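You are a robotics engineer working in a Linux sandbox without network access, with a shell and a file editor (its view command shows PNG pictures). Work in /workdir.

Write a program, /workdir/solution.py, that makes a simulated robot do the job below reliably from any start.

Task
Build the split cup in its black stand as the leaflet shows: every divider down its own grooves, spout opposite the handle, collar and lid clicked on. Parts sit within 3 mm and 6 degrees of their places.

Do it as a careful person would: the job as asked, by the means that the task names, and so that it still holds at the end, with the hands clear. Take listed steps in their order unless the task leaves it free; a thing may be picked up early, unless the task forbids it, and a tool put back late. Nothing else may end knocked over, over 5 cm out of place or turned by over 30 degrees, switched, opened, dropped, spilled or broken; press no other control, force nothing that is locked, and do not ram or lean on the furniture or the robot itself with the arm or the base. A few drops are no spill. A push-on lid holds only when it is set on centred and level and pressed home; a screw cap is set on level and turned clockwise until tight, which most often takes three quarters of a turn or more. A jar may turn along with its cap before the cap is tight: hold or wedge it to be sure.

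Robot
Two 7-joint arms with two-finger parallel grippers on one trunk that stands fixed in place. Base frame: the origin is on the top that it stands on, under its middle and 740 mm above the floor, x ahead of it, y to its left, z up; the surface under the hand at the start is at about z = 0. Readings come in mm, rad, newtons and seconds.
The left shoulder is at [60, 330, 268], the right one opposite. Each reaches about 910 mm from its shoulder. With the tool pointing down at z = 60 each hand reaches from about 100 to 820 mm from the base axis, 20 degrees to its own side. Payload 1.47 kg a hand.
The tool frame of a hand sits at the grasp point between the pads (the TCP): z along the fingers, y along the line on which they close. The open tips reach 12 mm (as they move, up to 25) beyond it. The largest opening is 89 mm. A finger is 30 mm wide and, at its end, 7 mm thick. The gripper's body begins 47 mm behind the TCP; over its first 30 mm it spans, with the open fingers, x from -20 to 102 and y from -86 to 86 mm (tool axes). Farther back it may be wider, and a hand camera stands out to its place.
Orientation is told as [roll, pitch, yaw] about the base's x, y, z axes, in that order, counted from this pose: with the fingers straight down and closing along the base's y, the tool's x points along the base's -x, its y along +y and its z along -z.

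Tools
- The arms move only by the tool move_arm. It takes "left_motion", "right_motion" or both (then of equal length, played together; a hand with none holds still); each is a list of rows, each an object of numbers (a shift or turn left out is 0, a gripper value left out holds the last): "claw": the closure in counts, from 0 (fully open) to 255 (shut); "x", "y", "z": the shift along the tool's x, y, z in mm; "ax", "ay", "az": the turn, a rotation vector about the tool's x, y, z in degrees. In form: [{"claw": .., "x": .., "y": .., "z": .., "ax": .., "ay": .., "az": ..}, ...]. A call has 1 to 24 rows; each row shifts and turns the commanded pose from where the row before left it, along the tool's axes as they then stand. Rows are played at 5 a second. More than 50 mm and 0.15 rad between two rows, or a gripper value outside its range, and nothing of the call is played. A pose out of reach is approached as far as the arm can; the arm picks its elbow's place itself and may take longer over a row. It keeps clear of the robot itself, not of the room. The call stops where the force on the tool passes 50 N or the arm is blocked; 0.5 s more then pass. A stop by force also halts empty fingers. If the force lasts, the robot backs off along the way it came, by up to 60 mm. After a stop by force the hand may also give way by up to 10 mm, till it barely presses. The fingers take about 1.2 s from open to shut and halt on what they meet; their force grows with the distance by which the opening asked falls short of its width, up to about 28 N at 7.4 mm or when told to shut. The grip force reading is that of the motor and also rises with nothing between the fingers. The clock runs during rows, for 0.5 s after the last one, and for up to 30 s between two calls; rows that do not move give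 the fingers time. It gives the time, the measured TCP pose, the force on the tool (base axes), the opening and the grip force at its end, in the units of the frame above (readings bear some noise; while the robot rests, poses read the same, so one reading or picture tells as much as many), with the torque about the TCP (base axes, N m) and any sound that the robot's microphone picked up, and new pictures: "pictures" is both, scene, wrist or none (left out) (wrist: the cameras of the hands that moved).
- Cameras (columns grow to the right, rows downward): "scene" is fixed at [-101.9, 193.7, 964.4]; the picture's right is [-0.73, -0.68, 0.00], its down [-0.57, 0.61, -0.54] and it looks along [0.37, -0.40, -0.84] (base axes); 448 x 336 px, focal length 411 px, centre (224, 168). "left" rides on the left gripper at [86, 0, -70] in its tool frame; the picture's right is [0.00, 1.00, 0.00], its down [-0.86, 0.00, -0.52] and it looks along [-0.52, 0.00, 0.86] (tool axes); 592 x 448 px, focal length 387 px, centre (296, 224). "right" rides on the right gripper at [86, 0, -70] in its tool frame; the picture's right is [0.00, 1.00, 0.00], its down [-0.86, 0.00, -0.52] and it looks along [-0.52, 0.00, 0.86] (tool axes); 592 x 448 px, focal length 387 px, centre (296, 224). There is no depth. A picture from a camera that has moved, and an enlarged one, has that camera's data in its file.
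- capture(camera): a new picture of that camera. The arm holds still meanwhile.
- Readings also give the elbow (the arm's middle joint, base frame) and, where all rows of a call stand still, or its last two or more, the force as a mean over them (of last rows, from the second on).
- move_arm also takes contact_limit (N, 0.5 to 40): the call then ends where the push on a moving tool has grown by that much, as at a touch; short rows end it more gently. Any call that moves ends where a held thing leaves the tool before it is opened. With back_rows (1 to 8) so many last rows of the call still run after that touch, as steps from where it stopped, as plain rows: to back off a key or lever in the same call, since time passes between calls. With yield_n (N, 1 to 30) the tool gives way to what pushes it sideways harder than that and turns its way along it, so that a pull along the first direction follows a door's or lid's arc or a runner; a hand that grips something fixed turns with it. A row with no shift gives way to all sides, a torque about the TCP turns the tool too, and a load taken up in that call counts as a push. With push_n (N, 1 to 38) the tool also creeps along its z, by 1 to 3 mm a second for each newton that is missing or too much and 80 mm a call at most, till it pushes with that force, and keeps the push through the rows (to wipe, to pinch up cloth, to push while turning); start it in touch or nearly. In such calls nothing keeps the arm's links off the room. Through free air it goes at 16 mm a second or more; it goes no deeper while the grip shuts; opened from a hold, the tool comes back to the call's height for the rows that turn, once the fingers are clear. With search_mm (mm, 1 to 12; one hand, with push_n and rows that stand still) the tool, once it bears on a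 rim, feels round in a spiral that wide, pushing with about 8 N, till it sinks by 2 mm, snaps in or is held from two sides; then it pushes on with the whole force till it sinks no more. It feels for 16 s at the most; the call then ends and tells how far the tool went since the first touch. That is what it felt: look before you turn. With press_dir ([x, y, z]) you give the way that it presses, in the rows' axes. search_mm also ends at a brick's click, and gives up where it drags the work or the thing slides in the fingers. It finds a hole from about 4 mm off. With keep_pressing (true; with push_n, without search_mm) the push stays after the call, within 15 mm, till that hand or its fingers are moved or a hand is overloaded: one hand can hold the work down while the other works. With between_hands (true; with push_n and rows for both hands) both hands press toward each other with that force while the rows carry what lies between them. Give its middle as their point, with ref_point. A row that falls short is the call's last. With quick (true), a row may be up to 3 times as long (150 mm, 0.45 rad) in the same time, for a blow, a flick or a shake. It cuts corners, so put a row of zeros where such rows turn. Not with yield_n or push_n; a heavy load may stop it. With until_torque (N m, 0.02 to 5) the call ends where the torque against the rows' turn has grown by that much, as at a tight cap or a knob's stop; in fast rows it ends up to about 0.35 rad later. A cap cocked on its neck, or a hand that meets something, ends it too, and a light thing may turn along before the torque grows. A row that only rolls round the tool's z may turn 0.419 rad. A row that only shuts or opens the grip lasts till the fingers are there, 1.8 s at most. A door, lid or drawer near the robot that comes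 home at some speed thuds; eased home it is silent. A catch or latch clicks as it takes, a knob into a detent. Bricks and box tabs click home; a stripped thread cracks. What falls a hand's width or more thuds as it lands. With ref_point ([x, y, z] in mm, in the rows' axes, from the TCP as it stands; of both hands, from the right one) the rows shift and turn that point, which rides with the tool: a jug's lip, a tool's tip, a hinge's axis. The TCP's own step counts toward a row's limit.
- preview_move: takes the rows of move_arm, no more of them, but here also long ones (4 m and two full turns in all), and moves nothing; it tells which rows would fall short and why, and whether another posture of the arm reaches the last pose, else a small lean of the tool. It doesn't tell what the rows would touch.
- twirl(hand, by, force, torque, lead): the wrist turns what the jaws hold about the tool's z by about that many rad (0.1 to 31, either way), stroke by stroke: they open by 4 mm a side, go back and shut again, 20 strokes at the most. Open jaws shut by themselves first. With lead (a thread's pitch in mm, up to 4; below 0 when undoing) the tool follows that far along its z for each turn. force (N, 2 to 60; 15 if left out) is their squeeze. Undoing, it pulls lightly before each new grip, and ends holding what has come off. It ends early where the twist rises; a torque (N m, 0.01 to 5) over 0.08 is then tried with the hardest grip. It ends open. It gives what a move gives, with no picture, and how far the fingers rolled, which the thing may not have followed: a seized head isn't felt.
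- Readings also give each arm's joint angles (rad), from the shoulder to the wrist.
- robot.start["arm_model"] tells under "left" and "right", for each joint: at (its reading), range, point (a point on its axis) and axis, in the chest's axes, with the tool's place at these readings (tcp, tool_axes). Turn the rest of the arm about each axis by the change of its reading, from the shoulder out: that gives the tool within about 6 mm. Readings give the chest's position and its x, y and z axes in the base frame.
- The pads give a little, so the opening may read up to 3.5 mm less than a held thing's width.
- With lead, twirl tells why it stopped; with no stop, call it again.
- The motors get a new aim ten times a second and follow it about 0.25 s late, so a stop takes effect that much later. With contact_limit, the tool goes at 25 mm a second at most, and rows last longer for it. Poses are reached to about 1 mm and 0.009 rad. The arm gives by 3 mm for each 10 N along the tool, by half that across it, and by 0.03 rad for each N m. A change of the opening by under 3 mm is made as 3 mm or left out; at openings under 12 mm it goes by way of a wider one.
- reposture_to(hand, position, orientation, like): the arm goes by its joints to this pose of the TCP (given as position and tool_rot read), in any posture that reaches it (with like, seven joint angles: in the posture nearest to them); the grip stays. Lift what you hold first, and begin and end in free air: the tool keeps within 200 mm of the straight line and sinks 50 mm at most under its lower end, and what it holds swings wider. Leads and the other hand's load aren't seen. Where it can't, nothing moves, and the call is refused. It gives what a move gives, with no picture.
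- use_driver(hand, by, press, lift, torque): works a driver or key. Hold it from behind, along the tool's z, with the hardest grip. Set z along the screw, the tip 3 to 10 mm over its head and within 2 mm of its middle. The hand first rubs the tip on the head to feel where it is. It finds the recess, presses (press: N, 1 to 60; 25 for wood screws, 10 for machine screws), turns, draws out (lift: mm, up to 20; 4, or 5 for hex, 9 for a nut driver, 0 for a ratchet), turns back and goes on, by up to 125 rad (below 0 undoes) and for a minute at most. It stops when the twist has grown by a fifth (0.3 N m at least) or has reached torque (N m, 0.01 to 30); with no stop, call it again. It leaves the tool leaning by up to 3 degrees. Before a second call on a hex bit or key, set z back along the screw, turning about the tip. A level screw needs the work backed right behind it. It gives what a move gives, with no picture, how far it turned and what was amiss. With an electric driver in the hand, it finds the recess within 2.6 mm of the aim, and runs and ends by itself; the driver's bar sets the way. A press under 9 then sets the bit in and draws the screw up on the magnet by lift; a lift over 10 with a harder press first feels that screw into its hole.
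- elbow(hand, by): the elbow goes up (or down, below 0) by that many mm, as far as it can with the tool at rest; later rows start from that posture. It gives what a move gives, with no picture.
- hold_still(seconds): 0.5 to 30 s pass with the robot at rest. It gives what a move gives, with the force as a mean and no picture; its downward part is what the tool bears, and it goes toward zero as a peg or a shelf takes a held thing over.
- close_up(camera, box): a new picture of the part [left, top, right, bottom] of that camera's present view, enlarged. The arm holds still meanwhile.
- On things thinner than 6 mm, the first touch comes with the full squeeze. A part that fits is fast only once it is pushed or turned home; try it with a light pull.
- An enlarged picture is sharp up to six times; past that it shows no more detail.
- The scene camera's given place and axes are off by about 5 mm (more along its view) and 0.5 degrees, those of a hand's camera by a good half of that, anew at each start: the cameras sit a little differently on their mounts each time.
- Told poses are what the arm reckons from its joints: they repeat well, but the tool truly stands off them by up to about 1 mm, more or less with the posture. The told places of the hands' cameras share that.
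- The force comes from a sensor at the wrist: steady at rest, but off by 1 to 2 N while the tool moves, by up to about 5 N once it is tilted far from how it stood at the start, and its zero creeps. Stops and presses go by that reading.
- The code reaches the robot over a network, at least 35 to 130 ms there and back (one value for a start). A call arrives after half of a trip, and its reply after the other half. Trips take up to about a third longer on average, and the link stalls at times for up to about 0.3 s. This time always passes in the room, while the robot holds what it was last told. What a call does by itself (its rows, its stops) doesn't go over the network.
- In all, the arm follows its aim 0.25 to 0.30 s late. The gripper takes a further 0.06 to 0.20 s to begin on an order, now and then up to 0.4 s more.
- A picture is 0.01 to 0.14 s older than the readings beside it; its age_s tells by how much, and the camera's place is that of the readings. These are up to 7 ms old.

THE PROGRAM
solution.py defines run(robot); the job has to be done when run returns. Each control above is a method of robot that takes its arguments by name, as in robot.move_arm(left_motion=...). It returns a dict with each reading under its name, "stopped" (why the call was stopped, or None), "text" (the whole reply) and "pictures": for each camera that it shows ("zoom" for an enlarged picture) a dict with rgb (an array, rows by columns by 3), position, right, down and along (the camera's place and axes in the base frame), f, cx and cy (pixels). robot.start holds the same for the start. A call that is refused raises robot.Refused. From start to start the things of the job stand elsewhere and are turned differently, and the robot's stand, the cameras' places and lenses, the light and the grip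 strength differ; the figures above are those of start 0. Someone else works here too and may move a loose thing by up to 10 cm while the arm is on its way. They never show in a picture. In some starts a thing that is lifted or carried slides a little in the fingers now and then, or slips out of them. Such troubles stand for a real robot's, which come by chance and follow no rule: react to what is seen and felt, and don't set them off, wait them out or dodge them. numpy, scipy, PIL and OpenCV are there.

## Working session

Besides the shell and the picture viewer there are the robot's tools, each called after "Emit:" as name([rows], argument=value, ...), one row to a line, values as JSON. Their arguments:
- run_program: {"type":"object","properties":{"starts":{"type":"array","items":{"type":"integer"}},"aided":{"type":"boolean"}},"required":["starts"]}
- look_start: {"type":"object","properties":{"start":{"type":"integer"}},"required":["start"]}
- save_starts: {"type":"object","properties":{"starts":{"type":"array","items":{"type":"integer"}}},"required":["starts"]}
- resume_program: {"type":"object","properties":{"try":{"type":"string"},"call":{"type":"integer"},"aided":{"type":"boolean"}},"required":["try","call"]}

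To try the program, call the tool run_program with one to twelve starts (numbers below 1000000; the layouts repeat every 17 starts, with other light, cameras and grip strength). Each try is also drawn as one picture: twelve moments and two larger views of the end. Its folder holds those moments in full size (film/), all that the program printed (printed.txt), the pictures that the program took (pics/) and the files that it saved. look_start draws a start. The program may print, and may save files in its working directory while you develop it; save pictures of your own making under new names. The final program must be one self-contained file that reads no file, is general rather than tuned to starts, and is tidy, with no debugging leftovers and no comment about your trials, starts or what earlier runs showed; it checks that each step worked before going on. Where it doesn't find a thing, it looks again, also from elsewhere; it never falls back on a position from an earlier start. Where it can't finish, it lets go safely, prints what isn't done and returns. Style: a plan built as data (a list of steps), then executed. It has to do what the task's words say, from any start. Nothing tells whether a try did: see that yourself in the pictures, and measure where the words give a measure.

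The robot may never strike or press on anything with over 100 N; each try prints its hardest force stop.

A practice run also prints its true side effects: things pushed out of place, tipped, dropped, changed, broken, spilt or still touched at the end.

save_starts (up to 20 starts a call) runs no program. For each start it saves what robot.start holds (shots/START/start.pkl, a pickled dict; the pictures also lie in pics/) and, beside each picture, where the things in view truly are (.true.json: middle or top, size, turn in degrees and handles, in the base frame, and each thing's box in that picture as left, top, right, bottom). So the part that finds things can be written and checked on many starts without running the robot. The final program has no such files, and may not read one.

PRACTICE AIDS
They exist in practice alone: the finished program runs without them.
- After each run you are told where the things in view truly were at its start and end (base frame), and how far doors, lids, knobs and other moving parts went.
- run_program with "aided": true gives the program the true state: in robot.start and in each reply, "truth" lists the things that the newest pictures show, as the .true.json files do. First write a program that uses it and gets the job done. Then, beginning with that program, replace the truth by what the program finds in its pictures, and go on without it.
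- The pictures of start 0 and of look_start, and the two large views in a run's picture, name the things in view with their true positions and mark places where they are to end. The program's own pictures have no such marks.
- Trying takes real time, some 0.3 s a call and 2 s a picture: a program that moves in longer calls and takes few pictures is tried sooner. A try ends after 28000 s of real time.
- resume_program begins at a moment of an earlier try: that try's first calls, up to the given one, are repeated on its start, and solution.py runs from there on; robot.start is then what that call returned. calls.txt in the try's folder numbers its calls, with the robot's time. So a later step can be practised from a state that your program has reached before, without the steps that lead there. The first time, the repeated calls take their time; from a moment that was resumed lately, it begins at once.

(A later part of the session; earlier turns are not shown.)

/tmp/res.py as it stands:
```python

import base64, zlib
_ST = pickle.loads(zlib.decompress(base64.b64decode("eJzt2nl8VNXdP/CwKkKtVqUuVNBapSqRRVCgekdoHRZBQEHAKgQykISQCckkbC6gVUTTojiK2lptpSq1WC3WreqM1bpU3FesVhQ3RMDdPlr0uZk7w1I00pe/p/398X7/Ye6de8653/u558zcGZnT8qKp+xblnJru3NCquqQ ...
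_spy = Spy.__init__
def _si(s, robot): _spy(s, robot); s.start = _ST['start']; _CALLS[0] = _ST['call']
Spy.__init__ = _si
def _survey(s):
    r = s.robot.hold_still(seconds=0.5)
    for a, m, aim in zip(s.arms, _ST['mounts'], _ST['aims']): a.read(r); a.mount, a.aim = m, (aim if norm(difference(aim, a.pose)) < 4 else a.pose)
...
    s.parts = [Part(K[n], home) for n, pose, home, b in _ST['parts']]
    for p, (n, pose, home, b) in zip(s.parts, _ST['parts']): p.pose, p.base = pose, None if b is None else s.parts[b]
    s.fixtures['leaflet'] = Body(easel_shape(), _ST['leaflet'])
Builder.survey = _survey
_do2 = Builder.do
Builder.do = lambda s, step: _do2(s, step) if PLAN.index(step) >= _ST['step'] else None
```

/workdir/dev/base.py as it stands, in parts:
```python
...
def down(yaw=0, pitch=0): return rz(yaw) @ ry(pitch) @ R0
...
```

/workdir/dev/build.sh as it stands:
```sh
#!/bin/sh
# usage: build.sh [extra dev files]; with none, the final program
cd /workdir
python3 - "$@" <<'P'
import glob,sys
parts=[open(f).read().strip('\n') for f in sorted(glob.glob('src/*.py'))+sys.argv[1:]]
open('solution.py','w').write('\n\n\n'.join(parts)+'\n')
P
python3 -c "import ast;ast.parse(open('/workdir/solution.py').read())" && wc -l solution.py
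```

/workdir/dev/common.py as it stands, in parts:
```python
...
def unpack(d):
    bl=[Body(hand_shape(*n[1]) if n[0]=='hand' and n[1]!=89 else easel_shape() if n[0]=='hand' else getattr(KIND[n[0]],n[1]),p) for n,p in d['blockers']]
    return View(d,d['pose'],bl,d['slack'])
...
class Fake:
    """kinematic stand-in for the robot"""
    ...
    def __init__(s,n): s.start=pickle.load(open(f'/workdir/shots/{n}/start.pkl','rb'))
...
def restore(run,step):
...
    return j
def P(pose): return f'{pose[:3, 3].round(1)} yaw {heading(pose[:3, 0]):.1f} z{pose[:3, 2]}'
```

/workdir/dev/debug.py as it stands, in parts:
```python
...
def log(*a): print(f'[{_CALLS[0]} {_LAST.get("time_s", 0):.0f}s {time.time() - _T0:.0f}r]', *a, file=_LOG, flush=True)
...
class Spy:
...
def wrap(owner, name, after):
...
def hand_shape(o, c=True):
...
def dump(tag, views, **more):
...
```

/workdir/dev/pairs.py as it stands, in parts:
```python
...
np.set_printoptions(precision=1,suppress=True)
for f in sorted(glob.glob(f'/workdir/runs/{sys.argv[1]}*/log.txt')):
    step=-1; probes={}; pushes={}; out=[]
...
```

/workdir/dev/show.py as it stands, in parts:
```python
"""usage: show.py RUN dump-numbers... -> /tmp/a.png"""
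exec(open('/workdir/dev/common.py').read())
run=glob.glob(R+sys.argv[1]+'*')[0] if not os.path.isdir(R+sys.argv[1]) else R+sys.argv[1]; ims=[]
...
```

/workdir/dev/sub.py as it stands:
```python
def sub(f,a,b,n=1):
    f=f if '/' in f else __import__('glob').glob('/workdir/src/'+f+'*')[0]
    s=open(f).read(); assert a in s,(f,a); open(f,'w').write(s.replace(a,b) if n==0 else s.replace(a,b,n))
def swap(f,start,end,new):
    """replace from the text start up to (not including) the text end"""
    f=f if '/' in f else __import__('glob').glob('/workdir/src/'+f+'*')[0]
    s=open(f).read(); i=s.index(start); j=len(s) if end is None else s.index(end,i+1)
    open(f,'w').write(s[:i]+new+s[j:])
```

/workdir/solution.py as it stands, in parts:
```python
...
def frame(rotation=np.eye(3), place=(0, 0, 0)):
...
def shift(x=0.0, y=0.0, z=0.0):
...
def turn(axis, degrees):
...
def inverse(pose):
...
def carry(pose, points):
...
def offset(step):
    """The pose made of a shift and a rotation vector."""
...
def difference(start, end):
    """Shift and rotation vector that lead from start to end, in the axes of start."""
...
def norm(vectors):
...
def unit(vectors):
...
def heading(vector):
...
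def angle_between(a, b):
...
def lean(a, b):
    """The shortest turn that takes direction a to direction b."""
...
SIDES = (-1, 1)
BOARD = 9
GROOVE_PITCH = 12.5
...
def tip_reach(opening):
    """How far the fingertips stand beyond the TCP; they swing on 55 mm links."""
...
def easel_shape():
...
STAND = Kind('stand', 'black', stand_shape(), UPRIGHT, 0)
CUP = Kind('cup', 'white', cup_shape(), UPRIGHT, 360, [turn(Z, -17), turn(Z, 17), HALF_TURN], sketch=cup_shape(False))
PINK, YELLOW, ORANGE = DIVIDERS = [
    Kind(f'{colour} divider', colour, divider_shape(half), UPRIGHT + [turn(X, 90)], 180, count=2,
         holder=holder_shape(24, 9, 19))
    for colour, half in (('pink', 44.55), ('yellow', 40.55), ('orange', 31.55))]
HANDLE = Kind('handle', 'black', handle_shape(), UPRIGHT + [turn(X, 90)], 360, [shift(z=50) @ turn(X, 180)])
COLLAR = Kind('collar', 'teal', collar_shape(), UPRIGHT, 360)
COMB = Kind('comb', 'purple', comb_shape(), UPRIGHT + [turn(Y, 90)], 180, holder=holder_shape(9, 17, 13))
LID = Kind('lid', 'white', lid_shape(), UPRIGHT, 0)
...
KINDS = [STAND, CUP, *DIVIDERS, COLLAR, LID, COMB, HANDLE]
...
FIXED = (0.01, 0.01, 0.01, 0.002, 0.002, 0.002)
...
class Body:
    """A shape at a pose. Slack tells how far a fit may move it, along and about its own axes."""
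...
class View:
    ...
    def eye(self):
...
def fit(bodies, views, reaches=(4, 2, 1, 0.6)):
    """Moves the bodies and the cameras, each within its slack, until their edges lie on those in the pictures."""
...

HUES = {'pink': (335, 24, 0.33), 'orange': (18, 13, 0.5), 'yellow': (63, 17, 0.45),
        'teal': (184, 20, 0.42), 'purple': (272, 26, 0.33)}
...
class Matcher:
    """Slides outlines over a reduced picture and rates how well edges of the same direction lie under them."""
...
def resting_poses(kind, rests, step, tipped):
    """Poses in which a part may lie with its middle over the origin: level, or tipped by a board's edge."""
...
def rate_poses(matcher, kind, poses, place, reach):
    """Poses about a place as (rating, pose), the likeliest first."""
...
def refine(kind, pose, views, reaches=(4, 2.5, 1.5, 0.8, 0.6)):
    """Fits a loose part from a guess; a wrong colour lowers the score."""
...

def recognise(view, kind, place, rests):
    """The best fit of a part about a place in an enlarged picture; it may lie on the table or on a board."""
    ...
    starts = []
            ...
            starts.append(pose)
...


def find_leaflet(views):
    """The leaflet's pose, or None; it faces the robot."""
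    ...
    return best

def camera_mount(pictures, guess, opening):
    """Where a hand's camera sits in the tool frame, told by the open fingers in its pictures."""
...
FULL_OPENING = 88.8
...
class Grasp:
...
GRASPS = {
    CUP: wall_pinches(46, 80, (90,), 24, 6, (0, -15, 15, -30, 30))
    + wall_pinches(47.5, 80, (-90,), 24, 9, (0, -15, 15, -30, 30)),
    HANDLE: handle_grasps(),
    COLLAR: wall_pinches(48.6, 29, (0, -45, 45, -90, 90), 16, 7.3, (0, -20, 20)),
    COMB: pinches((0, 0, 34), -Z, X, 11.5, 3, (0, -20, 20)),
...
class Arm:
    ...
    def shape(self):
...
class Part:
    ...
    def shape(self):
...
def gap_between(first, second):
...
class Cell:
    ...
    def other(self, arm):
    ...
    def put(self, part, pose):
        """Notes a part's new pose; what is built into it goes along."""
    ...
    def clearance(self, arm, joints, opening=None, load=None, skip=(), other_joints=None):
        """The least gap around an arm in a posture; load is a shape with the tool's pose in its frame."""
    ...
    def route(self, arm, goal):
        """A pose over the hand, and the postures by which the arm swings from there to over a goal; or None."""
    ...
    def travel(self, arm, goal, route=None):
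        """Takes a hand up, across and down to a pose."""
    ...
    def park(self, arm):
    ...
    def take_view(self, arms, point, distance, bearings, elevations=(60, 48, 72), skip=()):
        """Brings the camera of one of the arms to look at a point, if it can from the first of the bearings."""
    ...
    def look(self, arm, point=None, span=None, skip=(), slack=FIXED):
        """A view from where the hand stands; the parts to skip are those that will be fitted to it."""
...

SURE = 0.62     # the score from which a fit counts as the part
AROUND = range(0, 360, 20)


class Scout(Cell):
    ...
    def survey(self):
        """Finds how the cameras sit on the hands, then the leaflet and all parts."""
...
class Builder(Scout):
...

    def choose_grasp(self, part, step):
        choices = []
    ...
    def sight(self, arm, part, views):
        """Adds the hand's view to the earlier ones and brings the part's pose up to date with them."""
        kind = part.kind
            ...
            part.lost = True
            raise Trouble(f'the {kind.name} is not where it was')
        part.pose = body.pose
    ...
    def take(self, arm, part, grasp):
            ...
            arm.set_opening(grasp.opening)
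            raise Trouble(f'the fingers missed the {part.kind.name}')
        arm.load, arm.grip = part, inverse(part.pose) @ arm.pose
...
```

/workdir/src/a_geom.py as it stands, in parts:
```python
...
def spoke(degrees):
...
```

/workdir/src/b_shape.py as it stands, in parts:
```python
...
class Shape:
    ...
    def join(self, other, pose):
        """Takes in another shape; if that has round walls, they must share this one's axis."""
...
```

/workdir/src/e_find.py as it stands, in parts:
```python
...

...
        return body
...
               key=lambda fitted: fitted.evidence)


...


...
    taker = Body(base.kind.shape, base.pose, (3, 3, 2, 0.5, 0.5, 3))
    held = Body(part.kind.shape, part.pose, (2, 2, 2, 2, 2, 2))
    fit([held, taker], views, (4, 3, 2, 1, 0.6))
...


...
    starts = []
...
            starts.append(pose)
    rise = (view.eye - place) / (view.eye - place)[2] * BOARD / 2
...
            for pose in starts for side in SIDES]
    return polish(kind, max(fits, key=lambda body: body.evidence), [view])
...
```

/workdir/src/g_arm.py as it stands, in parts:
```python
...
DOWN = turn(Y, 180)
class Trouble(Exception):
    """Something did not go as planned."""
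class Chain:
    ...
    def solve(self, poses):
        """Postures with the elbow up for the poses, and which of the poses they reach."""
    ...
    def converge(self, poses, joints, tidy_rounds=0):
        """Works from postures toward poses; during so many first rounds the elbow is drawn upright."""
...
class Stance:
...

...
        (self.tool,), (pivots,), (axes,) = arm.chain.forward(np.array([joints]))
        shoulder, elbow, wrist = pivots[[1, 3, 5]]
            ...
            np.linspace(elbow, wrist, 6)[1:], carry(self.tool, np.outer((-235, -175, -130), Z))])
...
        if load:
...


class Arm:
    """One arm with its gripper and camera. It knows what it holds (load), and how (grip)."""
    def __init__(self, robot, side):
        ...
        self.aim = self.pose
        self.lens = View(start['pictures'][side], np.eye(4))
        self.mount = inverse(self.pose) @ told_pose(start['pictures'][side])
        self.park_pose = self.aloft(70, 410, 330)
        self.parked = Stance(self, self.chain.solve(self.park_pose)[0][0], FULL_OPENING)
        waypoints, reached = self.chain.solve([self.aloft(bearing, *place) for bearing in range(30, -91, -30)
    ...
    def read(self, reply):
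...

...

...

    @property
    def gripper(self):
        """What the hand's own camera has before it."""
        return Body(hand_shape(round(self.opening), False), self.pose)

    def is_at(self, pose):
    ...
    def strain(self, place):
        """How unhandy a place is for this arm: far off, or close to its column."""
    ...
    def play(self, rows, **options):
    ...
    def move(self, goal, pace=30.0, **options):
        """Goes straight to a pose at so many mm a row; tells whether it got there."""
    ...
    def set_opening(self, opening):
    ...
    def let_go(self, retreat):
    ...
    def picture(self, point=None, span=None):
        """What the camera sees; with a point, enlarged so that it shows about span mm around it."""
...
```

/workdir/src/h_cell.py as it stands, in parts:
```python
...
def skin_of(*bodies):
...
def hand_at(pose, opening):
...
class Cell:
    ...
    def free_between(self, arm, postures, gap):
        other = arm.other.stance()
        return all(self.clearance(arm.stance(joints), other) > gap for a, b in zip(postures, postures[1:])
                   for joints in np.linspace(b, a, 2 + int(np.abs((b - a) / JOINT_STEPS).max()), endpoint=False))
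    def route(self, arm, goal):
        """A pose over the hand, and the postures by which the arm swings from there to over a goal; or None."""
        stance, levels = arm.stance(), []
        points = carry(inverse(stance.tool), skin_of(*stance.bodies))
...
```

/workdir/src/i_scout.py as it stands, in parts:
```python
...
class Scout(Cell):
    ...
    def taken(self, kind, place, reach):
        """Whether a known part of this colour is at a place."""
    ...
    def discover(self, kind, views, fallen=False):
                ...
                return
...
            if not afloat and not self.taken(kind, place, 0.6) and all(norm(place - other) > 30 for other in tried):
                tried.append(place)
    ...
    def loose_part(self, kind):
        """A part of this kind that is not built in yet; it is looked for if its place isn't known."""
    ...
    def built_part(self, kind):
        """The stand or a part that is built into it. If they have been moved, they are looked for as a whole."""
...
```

```bash
cd /workdir && grep -c "class Stance" src/g_arm.py && cat > src/j_handle.py <<'E'
# ---------------------------------------------------------------- picking up, handing over and putting down

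STANDOFF = 50
VIEW_SLACK = (0.5, 0.5, 0.5, 0.15, 0.15, 0.15)  # of a camera against itself in another place
ARM_SLACK = (2, 2, 2, 0.5, 0.5, 0.5)            # of one arm's camera against the other's


def can_pass(first, second):
    """Whether a hand can take a part by the second grasp while the other one holds it by the first, then leaves."""
    ways = itertools.product(((first, first.width, second, second.opening), (second, second.width, first, first.release)),
                             (0, 15, 30, STANDOFF))
    return all(gap_between(hand_at(holding.pose, width), hand_at(moving.pose @ shift(z=-back), opening)) > 2
               for (holding, width, moving, opening), back in ways)


class Handler(Scout):
    """Knows how to get a part into a hand."""

    def sight(self, arm, part, views):
        """Adds the hand's view to the earlier ones and brings the part's pose up to date with them."""
        kind, known, giver = part.kind, part.pose, arm.other
        for view in views:
            view.slack = VIEW_SLACK
        views.append(self.look(arm, part.middle, 2 * kind.radius + 30, [part]))
        body = polish(kind, refine(kind, known, views), views)
        if giver.load is part:
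            body = best_fit(kind, body, slid_poses(giver.pose, giver.grip.pose), views)
        if min(body.score, body.scores[-1]) < SURE:
            part.lost = giver.load is not part
            raise Trouble(f'the {kind.name} is not where it was')
        part.pose = body.pose
        if giver.load is part:
            giver.note_grip()
        if norm(difference(known, part.pose)[:5]) > 15 or kind.period and norm(difference(known, part.pose)) > 15:
            raise Trouble(f'the {kind.name} lies otherwise than it seemed')

    def pick(self, arm, part, grasp):
        """Looks at a part from two places and closes the fingers on it."""
        spot = frame((part.pose @ grasp.pose @ turn(X, 180))[:3, :3], part.middle)
        self.take_view(arm, spot, 260, (55, -55, 35, -35, 80, -80, 110, -110, 140, -140), skip=[part])
        views = []
        self.sight(arm, part, views)
        arm.set_opening(grasp.opening)
        self.travel(arm, part.pose @ grasp.pose @ shift(z=-STANDOFF))
        self.sight(arm, part, views)
        goal = part.pose @ grasp.pose
        growth = tip_reach(grasp.width) - tip_reach(grasp.opening)
        if all(arm.move(goal @ shift(z=-back), contact_limit=5) for back in (32, 4 * grasp.shallow)):
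            if grasp.shallow:
                arm.move(goal @ shift(z=growth + 5), pace=1.5, contact_limit=3)
                arm.move(arm.aim @ shift(z=-growth - 0.3))
            arm.set_opening(0)
            if max(1.5, grasp.width - 4) < arm.opening < grasp.width + 3:
                arm.load, arm.grip = part, Grasp(inverse(part.pose) @ arm.pose, arm.opening)
                arm.grip.pose = arm.grip.pose @ offset(difference(arm.grip.pose, grasp.pose) * [0, 1, 0, 1, 0, 1])
                return
            arm.set_opening(grasp.opening)
        arm.move(goal @ shift(z=-STANDOFF))
        raise Trouble(f'the fingers missed the {part.kind.name}')

    def meeting(self, giver, part, first, second):
        """A pose of a part in which both hands can hold it by these grasps, or None."""
        taker = giver.other
        apart = unit(second.pose[:3, 2] - first.pose[:3, 2]) * giver.outward
        poses = [shift(360, 0, 290) @ turn(Z, yaw) @ turn(X, tip) @ turn(Y, roll) @ lean(apart, Y) @ shift(*-part.kind.middle)
                 for yaw, tip, roll in itertools.product((0, -30, 30), (0, -25, 25), range(0, 360, 30))]
        (givings, gives), (takings, takes) = giver.chain.solve(poses @ first.pose), taker.chain.solve(poses @ second.pose)
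        costs = (givings[:, [2, 4, 6]] ** 2 + takings[:, [2, 4, 6]] ** 2) @ [2, 1, 0.3]
        for k in sorted(np.flatnonzero(gives & takes), key=costs.item):
            giving, taking = Stance(giver, givings[k], first.width, part, first), Stance(taker, takings[k], second.opening)
            if min(self.clearance(a, b, [part, b.bodies[0]]) for a, b in ((giving, taking), (taking, giving))) > 25:
                return poses[k]
        return None

    def hand_over(self, giver, grasp, meeting):
        part, taker = giver.load, giver.other
        self.park(taker)
        self.travel(giver, meeting @ giver.grip.pose)
        self.pick(taker, part, grasp)
        giver.let_go(retreat=90)
        self.park(giver)

    def put_down(self, arm, place):
        """Lowers what a hand holds over a place until it touches, and lets go."""
        part = arm.load
        lowest = skin_of(*arm.stance.bodies)[:, 2].min()
        self.park(arm.other)
        self.travel(arm, shift(*(place - part.middle)[:2], 45 - lowest) @ arm.aim)
        arm.move(shift(z=-48) @ arm.aim, pace=2, contact_limit=3)
        arm.let_go(retreat=STANDOFF)
        part.lost = True
E
git -C /workdir status >/dev/null 2>&1; mv src/j_build.py /tmp/j_build_old.py; cat > src/k_build.py <<'E'
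# ---------------------------------------------------------------- the plan

@dataclass(eq=False)
class Step:
    """One part goes straight down into its seat in another."""
    kind: Kind
    base: Kind
    seat: np.ndarray            # its pose in the base's frame
    entry: float                # how high over the seat it first meets the base
    play: float                 # how far off it may be there
    press: np.ndarray           # where on the part the fingertips push it home
    spread: float = 0           # how far open the fingers are then
    clicks: bool = False
    nose: tuple = (0, 0, 0)     # the point of the part that has to hit
    span: float = 150           # how much the cameras show around that point


PLAN = [
    Step(CUP, STAND, shift(z=12), entry=10, play=1.5, press=shift(z=80), spread=FULL_OPENING, span=190),
    *(Step(kind, CUP, shift(y=(k - 2.5) * GROOVE_PITCH, z=4), entry=76, play=1.0, press=shift(z=75) @ turn(Z, 70))
      for k, kind in enumerate((ORANGE, YELLOW, PINK, PINK, YELLOW, ORANGE))),
    Step(HANDLE, CUP, shift(x=73.5, z=18), entry=46, play=0.45, press=shift(x=-6, z=50) @ turn(Z, 90),
         nose=(-21.5, 0, 0), span=80),
    Step(COLLAR, CUP, shift(z=73), entry=7, play=0.7, press=shift(z=29), spread=FULL_OPENING, clicks=True),
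    Step(COMB, COLLAR, shift(x=-73.1, z=9.8), entry=19.2, play=0.45, press=shift(z=34), span=70),
    Step(LID, COLLAR, shift(z=23), entry=6, play=0.7, press=shift(z=32), clicks=True),
]


# ---------------------------------------------------------------- carrying out one step

class Job:
    """The work on one step. Whatever goes wrong, the next attempt goes on from how things stand then."""
    ATTEMPTS = 12

    def __init__(self, cell, step):
        self.cell, self.step = cell, step
        self.base = self.part = None
        self.source = None              # where the part was picked up
        self.arm = self.seat = None     # the hand that has brought the part over a seat, and that seat

    def run(self):
        for count in range(self.ATTEMPTS):
            self.cell.variety = min(count, 4)
            try:
                if count % 4 == 3 and not self.seat is None:
                    self.put_back()
                return self.attempt()
            except self.cell.mishaps as mishap:
                reason = str(mishap)
        with contextlib.suppress(*self.cell.mishaps):
            self.put_back()
        raise Trouble(reason)

    def attempt(self):
        cell, step = self.cell, self.step
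        self.base = cell.built_part(step.base)
        if self.seat is not None and not self.holder and self.look_again():
            return
        if not self.holder:
            self.part = cell.loose_part(step.kind)
            self.fetch()
        if not self.choose_seat(self.holder, self.holder.grip):
            passing = self.choose_passing(self.holder, self.holder.grip)
            if not passing:
                self.put_back()
                raise Trouble(f'the {step.kind.name} cannot be built in the way it was held')
            cell.hand_over(self.holder, *passing)
        self.insert()
        if not self.settle():
            raise Trouble(f'the {step.kind.name} is not in its seat')

    @property
    def holder(self):
        return next((arm for arm in self.cell.arms if arm.load), None)

    @property
    def target(self):
        return self.base.pose @ self.seat

    @property
    def mouth(self):
        return carry(self.target, self.step.nose) + self.step.entry * Z

    @property
    def miss(self):
        return carry(self.part.pose - self.target, self.step.nose)

    def put_back(self):
        if self.holder:
            self.cell.put_down(self.holder, self.source)
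            self.seat = None

    # Choosing

    def room_for(self, arm, poses, opening, skip=()):
        """The clearance of an empty hand at some poses, the other arm being parked; negative if it can't get there."""
        postures, reached = arm.chain.solve(poses)
        return min(self.cell.clearance(Stance(arm, joints, opening), arm.other.parked, [self.part, *skip])
                   for joints in postures) if reached.all() else -100

    def choose_seat(self, arm, grasp):
        """Of the seats that are all alike, the handiest for a grasp and how high over it to let go; or None."""
        step, base = self.step, self.base
        period = min(step.kind.period, step.base.period)
        yaws = range(0, 360, period) if period else np.arange(0, 360, 30) - heading(base.pose[:3, 0])
        seats = [step.seat @ turn(Z, yaw) for yaw in yaws]
        tools = base.pose @ seats @ grasp.pose
        costs = np.abs(arm.chain.solve(tools)[0][:, 6])
        if step.kind is CUP:
            costs = [abs(pose[1, 0]) - 0.1 * pose[0, 0] for pose in base.pose @ seats]
        for k in np.argsort(costs):
            for height in range(0, int(np.clip(step.entry - 12, 1, 23)), 2):
                tool = shift(z=height) @ tools[k]
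                if all(gap_between(hand_at(tool, grasp.release), part) > 2 for part in self.cell.built):
                    if self.room_for(arm, [tool, shift(z=step.entry + 20) @ tools[k]], grasp.release, self.cell.built) > 5:
                        return seats[k], height
                    break
        return None

    def choose_passing(self, giver, grip):
        """A grasp by which the other hand can take the part over and build it in, and where the hands meet; or None."""
        for grasp in sorted(GRASPS[self.step.kind], key=lambda grasp: grasp.cost):
            if can_pass(grip, grasp) and self.choose_seat(giver.other, grasp):
                meeting = self.cell.meeting(giver, self.part, grip, grasp)
                if meeting is not None:
                    return grasp, meeting
        return None

    def choose_grasp(self):
        cell, part, choices = self.cell, self.part, []
        for arm, grasp in itertools.product(cell.arms, GRASPS[part.kind]):
            pose = part.pose @ grasp.pose
            if pose[2, 2] < -0.3:
                gap = self.room_for(arm, [pose @ shift(z=-back) for back in (3, STANDOFF)], grasp.opening)
                if gap > 1:
                    cost = (grasp.cost + angle_between(pose[:3, 2], -Z) + 0.1 * arm.strain(pose[:3, 3])
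                            + 5 * abs(arm.chain.solve(pose)[0][0, 6]) + 8 * max(0, 12 - gap) + 30 * self.tried[arm, grasp])
                    choices.append((cost, arm, grasp))
        choices.sort(key=lambda choice: choice[0])
        for most, leads_on in itertools.product((2, self.ATTEMPTS), (self.choose_seat, self.choose_passing)):
            for _, arm, grasp in choices:
                if self.tried[arm, grasp] < most and leads_on(arm, grasp):
                    return arm, grasp
        part.lost = True
        raise Trouble(f'no hand can get at the {part.kind.name}')

    # Seeing

    def watch(self):
        """Brings the second camera to look at the seat from the side."""
        arm, cell = self.arm, self.cell
        lowered = arm.chain.converge((shift(z=-self.miss[2]) @ arm.aim)[None], arm.joints[None])[0][0]
        bearings = heading(arm.aim[:3, 0]) + np.outer((70, 90, 50, 110, 130, 150), SIDES).ravel()
        cell.take_view(arm.other, shift(*self.mouth), 300, bearings, (35, 45, 27),
                       [self.part, *cell.built], [Stance(arm, lowered, arm.opening)])

    def measure(self, guesses):
        """Looks with both hands at how the part and its base stand to each other; tells whether the part was seen."""
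        cell, step, part, base = self.cell, self.step, self.part, self.base
        views = [cell.look(self.arm, self.mouth + 8 * Z, max(step.span, 130), [part, base]),
                 cell.look(self.arm.other, self.mouth + 8 * Z, step.span, [part, base], ARM_SLACK)]
        seen, seen_base = fit_pair(part, base, views, guesses)
        if seen_base.score < 0.5:
            base.lost = True
            raise Trouble(f'the {base.kind.name} is not where it was')
        cell.put(base, seen_base.pose)
        if seen.score > SURE:
            part.pose, part.lost = seen.pose, False
        return seen.score > SURE

    def measure_held(self):
        if not self.measure(slid_poses(self.arm.pose, self.arm.grip.pose)):
            raise Trouble(f'the {self.step.kind.name} cannot be made out in the fingers')
        self.arm.note_grip()

    def stands_in_seat(self):
        """Whether the part that has been let go is seen to stand straight over its seat, deep enough to be pushed."""
        step, part = self.step, self.part
        part.pose, part.lost = self.target, True
        if not self.measure([shift(z=height) @ self.target for height in np.arange(0, step.entry, 2.5)]):
            return False
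        off = difference(self.target, part.pose)
        return norm(off[:2]) < 2.5 and norm(off[3:5]) < 4 and (abs(off[5]) < 4 or not step.kind.period * step.base.period)

    def look_again(self):
        """Sees from new places whether the part has got into its seat after all."""
        self.cell.park(self.arm.other)
        self.part.pose = self.target
        self.cell.take_view(self.arm, shift(*self.mouth), 230, heading(self.arm.aim[:3, 0]) + np.array([25, -25, 60, -60]),
                            skip=self.cell.parts)
        self.watch()
        if self.settle():
            return True
        self.seat = None
        return False

    # Acting

    def fetch(self):
        arm, grasp = self.choose_grasp()
        self.tried[arm, grasp] += 1
        self.cell.park(arm.other)
        self.cell.pick(arm, self.part, grasp)
        if self.source is None:
            self.source = self.part.middle
        arm.move(shift(z=35) @ arm.aim, pace=8)

    def tool_over_seat(self, height):
        return shift(z=height) @ self.target @ self.arm.grip.pose

    def align(self, trim):
        """Brings the part just over its entry. The arm doesn't follow tiny steps, so it comes anew for each try."""
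        for _ in range(5):
            hover = shift(*trim) @ self.tool_over_seat(self.step.entry + 2)
            for way in ((3, 3, 8), (0, 0, 4), (0, 0, 0)):
                self.arm.move(shift(*way) @ hover)
            if norm(self.miss[:2]) < 0.7 * self.step.play:
                break
            trim = trim - self.miss * [0.6, 0.6, 0]
        return trim

    def lower(self, release):
        """Feels whether the part enters, then lowers it; tells whether it went down."""
        arm, free = self.arm, self.arm.force[2]
        arm.move(shift(z=self.step.entry - 3 - self.miss[2]) @ arm.aim, pace=1.5)
        if arm.force[2] - free < 1.2:
            arm.move(shift(z=(release or -1) - self.miss[2]) @ arm.aim, pace=2, contact_limit=5)
            if self.miss[2] < (release + self.step.entry) / 2 + 1:
                return True
        arm.move(shift(z=self.step.entry + 6 - self.miss[2]) @ arm.aim, pace=8)
        return False

    def insert(self):
        arm = self.arm = self.holder
        seat, _ = self.choose_seat(arm, arm.grip)
        if self.seat is None or self.cell.variety:
            self.cell.park(arm.other)
        self.cell.travel(arm, shift(z=self.step.entry + 20) @ self.base.pose @ seat @ arm.grip.pose)
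        self.seat, arm.clicked, trim = seat, False, np.zeros(3)
        self.watch()
        self.measure_held()
        for _ in range(10):
            trim = self.align(trim)
            self.measure_held()
            release = self.release_height(self.tool_over_seat(0), arm.grip)
            if release is None:
                break
            if norm(self.miss[:2]) < self.step.play and self.lower(release):
                return arm.let_go(retreat=35)
        raise Trouble(f'the {self.step.kind.name} does not go in')

    def push_home(self):
        """Pushes on the part with the fingertips; one that has to click, harder and harder until it does."""
        arm, step = self.arm, self.step
        tools = [self.part.pose @ step.press @ shift(z=tip_reach(step.spread)) @ turn(Z, yaw) @ DOWN for yaw in (0, 180)]
        tool = tools[np.argmin(np.abs(arm.chain.solve(tools)[0][:, 6]))]
        if not self.cell.route(arm, shift(z=25) @ tool):
            self.cell.park(arm.other)
        self.cell.travel(arm, shift(z=25) @ tool)
        arm.set_opening(step.spread)
        arm.move(shift(z=-3 - self.miss[2]) @ tool, pace=2, contact_limit=4 if step.clicks else 12)
        for force in (15, 22, 30, 38, 38):
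            if step.clicks and not arm.clicked:
                arm.play([{}] * 8, push_n=force)
        arm.move(shift(z=45) @ arm.aim)
        arm.aim = arm.pose
        if arm.other.is_at(arm.other.park_pose):
            self.watch()

    def settle(self):
        """Checks that the part sits home, and pushes it there if it only stands too high."""
        for pushes in range(3):
            if not self.stands_in_seat():
                break
            if self.miss[2] < 2 and (self.arm.clicked or not self.step.clicks) or self.miss[2] < 0.5 and pushes == 2:
                self.part.base = self.base
                return True
            if pushes < 2:
                self.push_home()
        return False


def run(robot):
    cell = Handler(robot)
    cell.survey()
    for done, step in enumerate(PLAN):
        try:
            Job(cell, step).run()
        except Trouble as trouble:
            print(f'Not built in, because {trouble}:', ', '.join(step.kind.name for step in PLAN[done:]))
            break
    for arm in 2 * cell.arms:
        with contextlib.suppress(*cell.mishaps):
            cell.park(arm)
E
cat > /tmp/e.py <<'E'
exec(open('/workdir/dev/sub.py').read())
swap('k_',"        for k in np.argsort(costs):","    def choose_passing",'''        for k in np.argsort(costs):
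            release = self.release_height(tools[k], grasp)
            if release is not None:
                poses = [shift(z=height) @ tools[k] for height in (release, step.entry + 20)]
                if self.room_for(arm, poses, grasp.release, self.cell.built) > 5:
                    return seats[k]
        return None

''')
sub('k_','''    def choose_seat(self, arm, grasp):
        """Of the seats that are all alike, the handiest for a grasp and how high over it to let go; or None."""
''','''    def release_height(self, tool, grasp):
        """How high over its pose at the seat a hand has room to open, or None if the part wouldn't be in by then."""
        return next((height for height in range(0, int(np.clip(self.step.entry - 12, 1, 25)), 2)
                     if all(gap_between(hand_at(shift(z=height) @ tool, opening), part) > 2
                            for opening in (grasp.width, grasp.release) for part in self.cell.built)), None)

    def choose_seat(self, arm, grasp):
        """Of the seats that are all alike, the handiest for a grasp; or None."""
''')
sub('k_',"if not self.choose_seat(self.holder, self.holder.grip):","if self.choose_seat(self.holder, self.holder.grip) is None:")
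sub('k_',"and self.choose_seat(giver.other, grasp):","and self.choose_seat(giver.other, grasp) is not None:")
sub('k_',"and leads_on(arm, grasp):","and leads_on(arm, grasp) is not None:")
sub('k_',"""        seat, _ = self.choose_seat(arm, arm.grip)
        if self.seat is None or self.cell.variety:
            self.cell.park(arm.other)
""","""        seat = self.choose_seat(arm, arm.grip)
        self.cell.park(arm.other)
""")
sub('k_',"not self.seat is None","self.seat is not None")
sub('k_',"        self.source = None ","        self.tried = Counter()          # how often each arm has gone for each grasp\n        self.source = None ")
swap('g_',"    def __init__(self, arm, joints, opening=None","        (self.tool,)","    def __init__(self, arm, joints, opening, load=None, grip=None):\n")
swap('g_',"        self.load = load or arm.load","class Arm:",'''        self.load, self.bodies = load, [Body(hand_shape(round(opening)), self.tool)]
        if load:
            self.bodies.append(Body(load.shape, self.tool @ inverse(grip.pose)))


''')
sub('g_',"Stance(self, self.chain.solve(self.park_pose)[0][0])","Stance(self, self.chain.solve(self.park_pose)[0][0], FULL_OPENING)")
sub('g_','''    @property
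    def stance(self):
        return Stance(self, self.joints)
''','''    def note_grip(self):
        """Takes the load's pose, as just seen, for how it is held."""
        self.grip.pose = inverse(self.load.pose) @ self.pose

    def stance(self, joints=None):
        return Stance(self, self.joints if joints is None else joints, self.opening, self.load, self.grip)
''')
sub('h_',"Stance(arm, joints), other","arm.stance(joints), other")
sub('h_',"arm.other.stance","arm.other.stance()",0)
sub('h_',"arm.stance, []","arm.stance(), []")
sub('j_',"arm.stance.bodies","arm.stance().bodies")
sub('e_',"HUES = {","SURE = 0.62     # the score from which a fit counts as the part\nON_CUP = shift(z=88)\nHUES = {")
swap('e_',"def recognise(","def find_leaflet",'''def best_fit(kind, body, guesses, views):
    """The fit itself if it is beyond doubt; else the best of it and those from the likeliest guesses."""
    if body.score > 0.85:
        return body
    rough = sorted((refine(kind, pose, views, (2,)) for pose in guesses), key=lambda fitted: -fitted.evidence)
    return max([body] + [refine(kind, fitted.pose, views, (2, 1, 0.6)) for fitted in rough[:4]],
               key=lambda fitted: fitted.evidence)


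def slid_poses(tool, grip):
    """Poses into which a held part may have slid and swung between the pads."""
    return [tool @ shift(x=x, z=18 + z) @ turn(Y, swing) @ shift(z=-18) @ inverse(grip)
            for x, z, swing in itertools.product((-5, 0, 5), (-4, 0, 4, 8, 12), range(-18, 19, 6))]


def fit_pair(part, base, views, guesses):
    """Fits a part and its base together; the guesses are tried where the part isn't as thought."""
    taker = Body(base.kind.shape, base.pose, (3, 3, 2, 0.5, 0.5, 3))
    held = Body(part.kind.shape, part.pose, (2, 2, 2, 2, 2, 2))
    fit([held, taker], views, (4, 3, 2, 1, 0.6))
    steady = [copy.copy(view) for view in views]
    for view in steady:
        view.blockers, view.slack = [*view.blockers, taker], FIXED
    held = best_fit(part.kind, refine(part.kind, held.pose, steady, (1, 0.6)), guesses, steady)
    score, held.slack = held.score, (2, 2, 2, 2, 2, 2)
    fit([held, taker], views, (1, 0.6))
    held.score = score
    return held, taker


def likeliest(view, kind, place, poses, grain, count):
    """The best fit from so many unlike poses that rate highest in the picture reduced to grain mm a pixel."""
    matcher = Matcher(view, kind.colour, min(1.0, norm(place - view.eye) / view.focal / grain))
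    starts = []
    for _, pose in rate_poses(matcher, kind, poses, place, 20):
        if len(starts) < count and all(norm(difference(pose, other)) > 10 for other in starts):
            starts.append(pose)
    rise = (view.eye - place) / (view.eye - place)[2] * BOARD / 2
    fits = [refine(kind, shift(*side * rise) @ pose, [view], (4 * grain, 2.5 * grain, 1.5 * grain, 1, 0.6))
            for pose in starts for side in SIDES]
    return polish(kind, max(fits, key=lambda body: body.evidence), [view])


def recognise(view, kind, place, fallen):
    """The best fit of a part about a place in an enlarged picture. One that has fallen may lie any way up."""
    level = ON_CUP if fallen and place[2] > ON_CUP[2, 3] else np.eye(4)
    grain = 0.5 + 0.01 * kind.radius
    poses = resting_poses(kind, [level @ rest for rest in kind.rests], 6, fallen or kind in (CUP, COLLAR, LID))
    body = likeliest(view, kind, place, poses, grain, 3)
    if fallen and body.score < 0.8:
        ups = [spoke(137.5 * k) * math.sqrt(1 - z * z) + Z * z for k, z in enumerate(np.linspace(-0.999, 0.999, 160))]
        poses = resting_poses(kind, [level @ lean(up, Z) for up in ups], 12, False)
        body = max(body, likeliest(view, kind, place, poses, 2 * grain, 12), key=lambda fitted: fitted.evidence)
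    return body


''')
sub('i_',"""            if not self.taken(kind, place, 0.6) and all(""","""            afloat = fallen and place[2] > ON_CUP[2, 3] and all(norm(place - part.middle) > 90 for part in self.built)
            if not afloat and not self.taken(kind, place, 0.6) and all(""")
E
python3 /tmp/e.py
cat > dev/trace.py <<'E'
def _rec(b, view, kind, place, fallen):
    log('recognise', kind.name, place.round(0), '->', P(b.pose), 'score', round(b.score, 2), round(b.evidence), dump('rec_' + kind.name, [view], kind=kind.name, place=place, pose=b.pose, fallen=fallen))
wrap(None, 'recognise', _rec)
wrap(None, 'find_leaflet', lambda p, views: log('leaflet', p is not None and P(p), dump('wide', views)))
wrap(None, 'camera_mount', lambda o, pics, guess, w: log('mount', difference(guess, o[0]), round(o[1], 2)))
wrap(Job, 'choose_grasp', lambda o, s: log('GRASP', s.part.kind.name, o[0].side, GRASPS[s.part.kind].index(o[1]), 'width', o[1].width, 'cost', o[1].cost, P(s.part.pose @ o[1].pose)))
_ho = Handler.hand_over
def _h(s, giver, grasp, meeting):
    log('HANDOVER', giver.side, GRASPS[giver.load.kind].index(grasp), P(meeting @ giver.grip.pose), P(meeting @ grasp.pose)); _ho(s, giver, grasp, meeting)
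Handler.hand_over = _h
_disc = Scout.discover
def _dc(s, kind, views, fallen=False):
    if _LAST.get('job'): log('search', kind.name, dump('search', views))
    return _disc(s, kind, views, fallen)
Scout.discover = _dc
_pol = polish
def polish(kind, body, views):
    b = _pol(kind, body, views); _LAST['polish'] = b; return b
_bf = best_fit
def best_fit(kind, body, guesses, views):
    t = time.time(); b = _bf(kind, body, guesses, views); _LAST['polish'] = b
    if time.time() - t > .01: log('  best_fit', round(body.score, 2), '->', round(b.score, 2), difference(body.pose, b.pose), round(time.time() - t, 1))
    return b
_sight = Handler.sight
def _s(s, arm, part, views):
    before = part.pose
    try: _sight(s, arm, part, views)
    finally:
        b = _LAST['polish']
        log('sight', part.kind.name, difference(before, b.pose), np.round(b.scores, 2), dump('sight_' + part.kind.name, views, kind=part.kind.name, before=before, pose=b.pose))
Handler.sight = _s
_fp = fit_pair
def fit_pair(part, base, views, guesses):
    before, cams = [part.pose, base.pose], [v.pose for v in views]
    bodies = _fp(part, base, views, guesses)
    name = dump('pair_' + part.kind.name, views, kinds=[part.kind.name, base.kind.name], before=before, cams=cams, poses=[b.pose for b in bodies], guesses=guesses)
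    log('pair', name, 'part', difference(before[0], bodies[0].pose), np.round(bodies[0].scores + [bodies[0].score], 2), 'base', difference(before[1], bodies[1].pose), np.round(bodies[1].scores, 2), 'rel', difference(bodies[1].pose, bodies[0].pose))
    return bodies
_play = Arm.play
def _p(s, rows, **k):
    ok = _play(s, rows, **k)
    if 'push_n' in k: log('  push', k, s.pose[:3, 3], s.force, s.clicked)
    return ok
Arm.play = _p
_att = Job.attempt
def _a(j):
    s, n = j.cell, PLAN.index(j.step); j.count = getattr(j, 'count', -1) + 1; _LAST['job'] = j
    log('=========== STEP', n, j.step.kind.name, 'attempt', j.count)
    ix = lambda p: p and s.parts.index(p)
    state = dict(parts=[(p.kind.name, p.pose, p.lost, ix(p.base)) for p in s.parts], mounts=[a.mount for a in s.arms], aims=[a.aim for a in s.arms],
                 arms=[(ix(a.load), a.grip and (a.grip.pose, a.grip.width), a.joints, a.opening, a.clicked) for a in s.arms], job=(ix(j.part), j.source, j.arm and s.arms.index(j.arm), j.seat),
                 leaflet=s.leaflet.pose, holders=[([k.holder for k in KINDS].index(h.shape), h.pose) for h in s.holders], start=s.arms[0].robot.start, call=_CALLS[0], step=n)
    pickle.dump(state, open(f'state{n:02d}' + (f'_{j.count}' if j.count else '') + '.pkl', 'wb'))
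    try: return _att(j)
    except Exception as e:
        log('TROUBLE', repr(e)[:200], '<-', ' '.join(f.name for f in traceback.extract_tb(e.__traceback__)[2:] if f.name not in ('new', 'call') and f.name[0] != '_'))
        r = s.arms[0].robot.capture(camera='scene')
        log('   truth', *((*(round(v) for v in t['centre']), round(t['yaw']), t['tilt']) for t in r.get('truth') or [] if j.step.kind.name.split()[-1] in t['name'].split()[-1]
            and (j.step.kind not in DIVIDERS or abs(t['size'][0] - 2 * j.step.kind.shape.edges[:, 0].max()) < 2)))
        raise
Job.attempt = _a
_run = run
def run(robot):
    try: _run(Spy(robot)); log('END')
    except Exception:
        log(traceback.format_exc()); print(traceback.format_exc()[-200:])
E
cat > dev/state.py <<'E'
def apply_state(s, st):
    K = {k.name: k for k in KINDS}
    s.parts = [Part(K[n], pose, None, lost) for n, pose, lost, b in st['parts']]
    at = lambda i: None if i is None else s.parts[i]
    for p, row in zip(s.parts, st['parts']): p.base = at(row[3])
    for a, m, aim, (load, grip, q, w, c) in zip(s.arms, st['mounts'], st['aims'], st['arms']):
        a.mount, a.aim, a.pose, a.load, a.grip, a.joints, a.opening, a.clicked = m, aim, aim, at(load), grip and Grasp(*grip), q, w, c
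    s.holders = [Body(KINDS[k].holder, p) for k, p in st['holders']]; s.leaflet = Body(easel_shape(), st['leaflet'])
def apply_job(j, st):
    part, j.source, arm, j.seat = st['job']
    j.part, j.arm = None if part is None else j.cell.parts[part], None if arm is None else j.cell.arms[arm]
E
cat > dev/resume.py <<'E'
"""usage: resume.py RUN STEP[_ATTEMPT] [more dev files] -> builds solution.py that goes on from that step; prints the call number"""
import sys,pickle,base64,zlib,subprocess,glob
run=f'/workdir/runs/{sys.argv[1]}'; n,_,k=sys.argv[2].partition('_')
st=pickle.load(open(f'{run}/state{int(n):02d}{_}{k}.pkl','rb'))
st['start']=dict(st['start']); st['start']['pictures']={k:dict(v,rgb=v['rgb']*0) for k,v in st['start']['pictures'].items()}
blob=base64.b64encode(zlib.compress(pickle.dumps(st))).decode()
open('/tmp/res.py','w').write(f'''
import base64, zlib
_ST = pickle.loads(zlib.decompress(base64.b64decode("{blob}")))
_spy = Spy.__init__
def _si(s, robot): _spy(s, robot); s.start = _ST['start']; _CALLS[0] = _ST['call']
Spy.__init__ = _si
def _survey(s):
    apply_state(s, _ST)
    r = s.arms[0].robot.hold_still(seconds=0.5)
    for a in s.arms: a.read(r)
Handler.survey = _survey
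_run2 = Job.run
def _r(j):
    if PLAN.index(j.step) == _ST['step']: apply_job(j, _ST)
    if _ST['step'] <= PLAN.index(j.step) <= globals().get('LAST_STEP', 99): _run2(j)
Job.run = _r
''')
subprocess.run(['/workdir/dev/build.sh','dev/debug.py','dev/trace.py','dev/state.py','/tmp/res.py']+sys.argv[3:])
print(run.split('/')[-1],'call',st['call'])
E
python3 - <<'E'
exec(open('/workdir/dev/sub.py').read())
swap('/workdir/dev/common.py','def restore',None,'''exec(open('/workdir/dev/state.py').read())
def restore(run,step):
    n,_,k=str(step).partition('_'); st=pickle.load(open(f'{R}{run}/state{int(n):02d}{_}{k}.pkl','rb'))
    f=Fake(0); f.start=st['start']; s=Handler(f)
    st.setdefault('arms',[(None,None,a.chain.solve(aim)[0][0],88,False) for a,aim in zip(s.arms,st['aims'])]); st.setdefault('job',(None,)*4)
    apply_state(s,st); j=Job(s,PLAN[st['step']]); apply_job(j,st)
    j.base=next(p for p in s.parts if p.kind is j.step.base); j.part=j.part or next((p for p in s.parts if p.kind is j.step.kind and not p.base),None)
    return j
def P(pose): return f'{pose[:3, 3].round(1)} yaw {heading(pose[:3, 0]):.1f} z{pose[:3, 2]}'
''')
sub('/workdir/dev/common.py',"hand_shape(*n[1]) if n[0]=='hand' else","hand_shape(*n[1]) if n[0]=='hand' and n[1]!=89 else easel_shape() if n[0]=='hand' else")
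E
cat > /tmp/t.py <<'E'
exec(open('/workdir/dev/common.py').read())
for run,step in (('0',0),('5',9),('7',8),('1',1),('1',6),('1',7),('1',8),('1',9),('1',10),('8',5),('5',7)):
    j=restore('015_start'+run,step); t=time.time()
    if not j.part: continue
    try:
        a,g=j.choose_grasp(); seat=j.choose_seat(a,g)
        print(run,step,a.side,g.width,g.cost,P(j.part.pose@g.pose),seat is not None and j.release_height(j.base.pose@seat@g.pose,g),round(time.time()-t,1))
        if seat is None:
            g2,m=j.choose_passing(a,g); print('   ',P(m@g.pose),P(m@g2.pose),g2.cost)
    except Trouble as e: print(run,step,e,P(j.part.pose))
E
python3 /tmp/t.py
```

```text
1
0 0 right 9 20 [ 242.2 -281.6   83.2] yaw 100.8 z[ 0.07 -0.34 -0.94] 0 0.6
5 9 right 3 50 [ 193.9 -409.    58.7] yaw -83.7 z[-0.04  0.35 -0.94] 0 1.0
7 8 right 7.3 0 [178.7 146.2  36.7] yaw 97.2 z[ 0.  0. -1.] 0 1.5
1 1 left 3 0 [354.6 164.7  93.7] yaw -90.4 z[-0.03 -0.   -1.  ] 16 1.6
1 6 left 3 0 [352.9  37.1  92.9] yaw -90.6 z[-0.03 -0.   -1.  ] 16 1.8
1 7 no hand can get at the handle [ 101.4 -204.6   -0.9] yaw 55.5 z[0.01 0.   1.  ]
1 8 right 7.3 0 [ 108.8 -577.3   37.3] yaw -115.8 z[ 0.14 -0.01 -0.99] 0 1.4
1 9 right 3 20 [ 203.6 -438.4   59.4] yaw -90.9 z[ 0.02  0.32 -0.95] 0 1.1
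1 10 right 22 0 [ 414.4 -638.8   45.4] yaw -30.0 z[ 0. -0. -1.] 0 1.9
```

```bash
cd /workdir; ls; wc -l src/*; cat dev/build.sh; cat /tmp/t.py; ls runs | tail -20
```

```text
dev
pics
runs
shots
solution.py
src
start0
   85 src/a_geom.py
  131 src/b_shape.py
  172 src/c_parts.py
  157 src/d_fit.py
  230 src/e_find.py
   77 src/f_grasp.py
  190 src/g_arm.py
  155 src/h_cell.py
  117 src/i_scout.py
   91 src/j_handle.py
  300 src/k_build.py
 1705 total
#!/bin/sh
# usage: build.sh [extra dev files]; with none, the final program
cd /workdir
python3 - "$@" <<'P'
import glob,sys
parts=[open(f).read().strip('\n') for f in sorted(glob.glob('src/*.py'))+sys.argv[1:]]
open('solution.py','w').write('\n\n\n'.join(parts)+'\n')
P
python3 -c "import ast;ast.parse(open('/workdir/solution.py').read())" && wc -l solution.py
exec(open('/workdir/dev/common.py').read())
for run,step in (('0',0),('5',9),('7',8),('1',1),('1',6),('1',7),('1',8),('1',9),('1',10),('8',5),('5',7)):
    j=restore('015_start'+run,step); t=time.time()
    if not j.part: continue
    try:
        a,g=j.choose_grasp(); seat=j.choose_seat(a,g)
        print(run,step,a.side,g.width,g.cost,P(j.part.pose@g.pose),seat is not None and j.release_height(j.base.pose@seat@g.pose,g),round(time.time()-t,1))
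        if seat is None:
            g2,m=j.choose_passing(a,g); print('   ',P(m@g.pose),P(m@g2.pose),g2.cost)
    except Trouble as e: print(run,step,e,P(j.part.pose))
009_start1
009_start11
009_start12
009_start2
009_start7
010_start0
010_start7
011_start15
012_start15
013_start15
014_start15
015_start0
015_start1
015_start3
015_start4
015_start5
015_start6
015_start7
015_start8
016_start3
```

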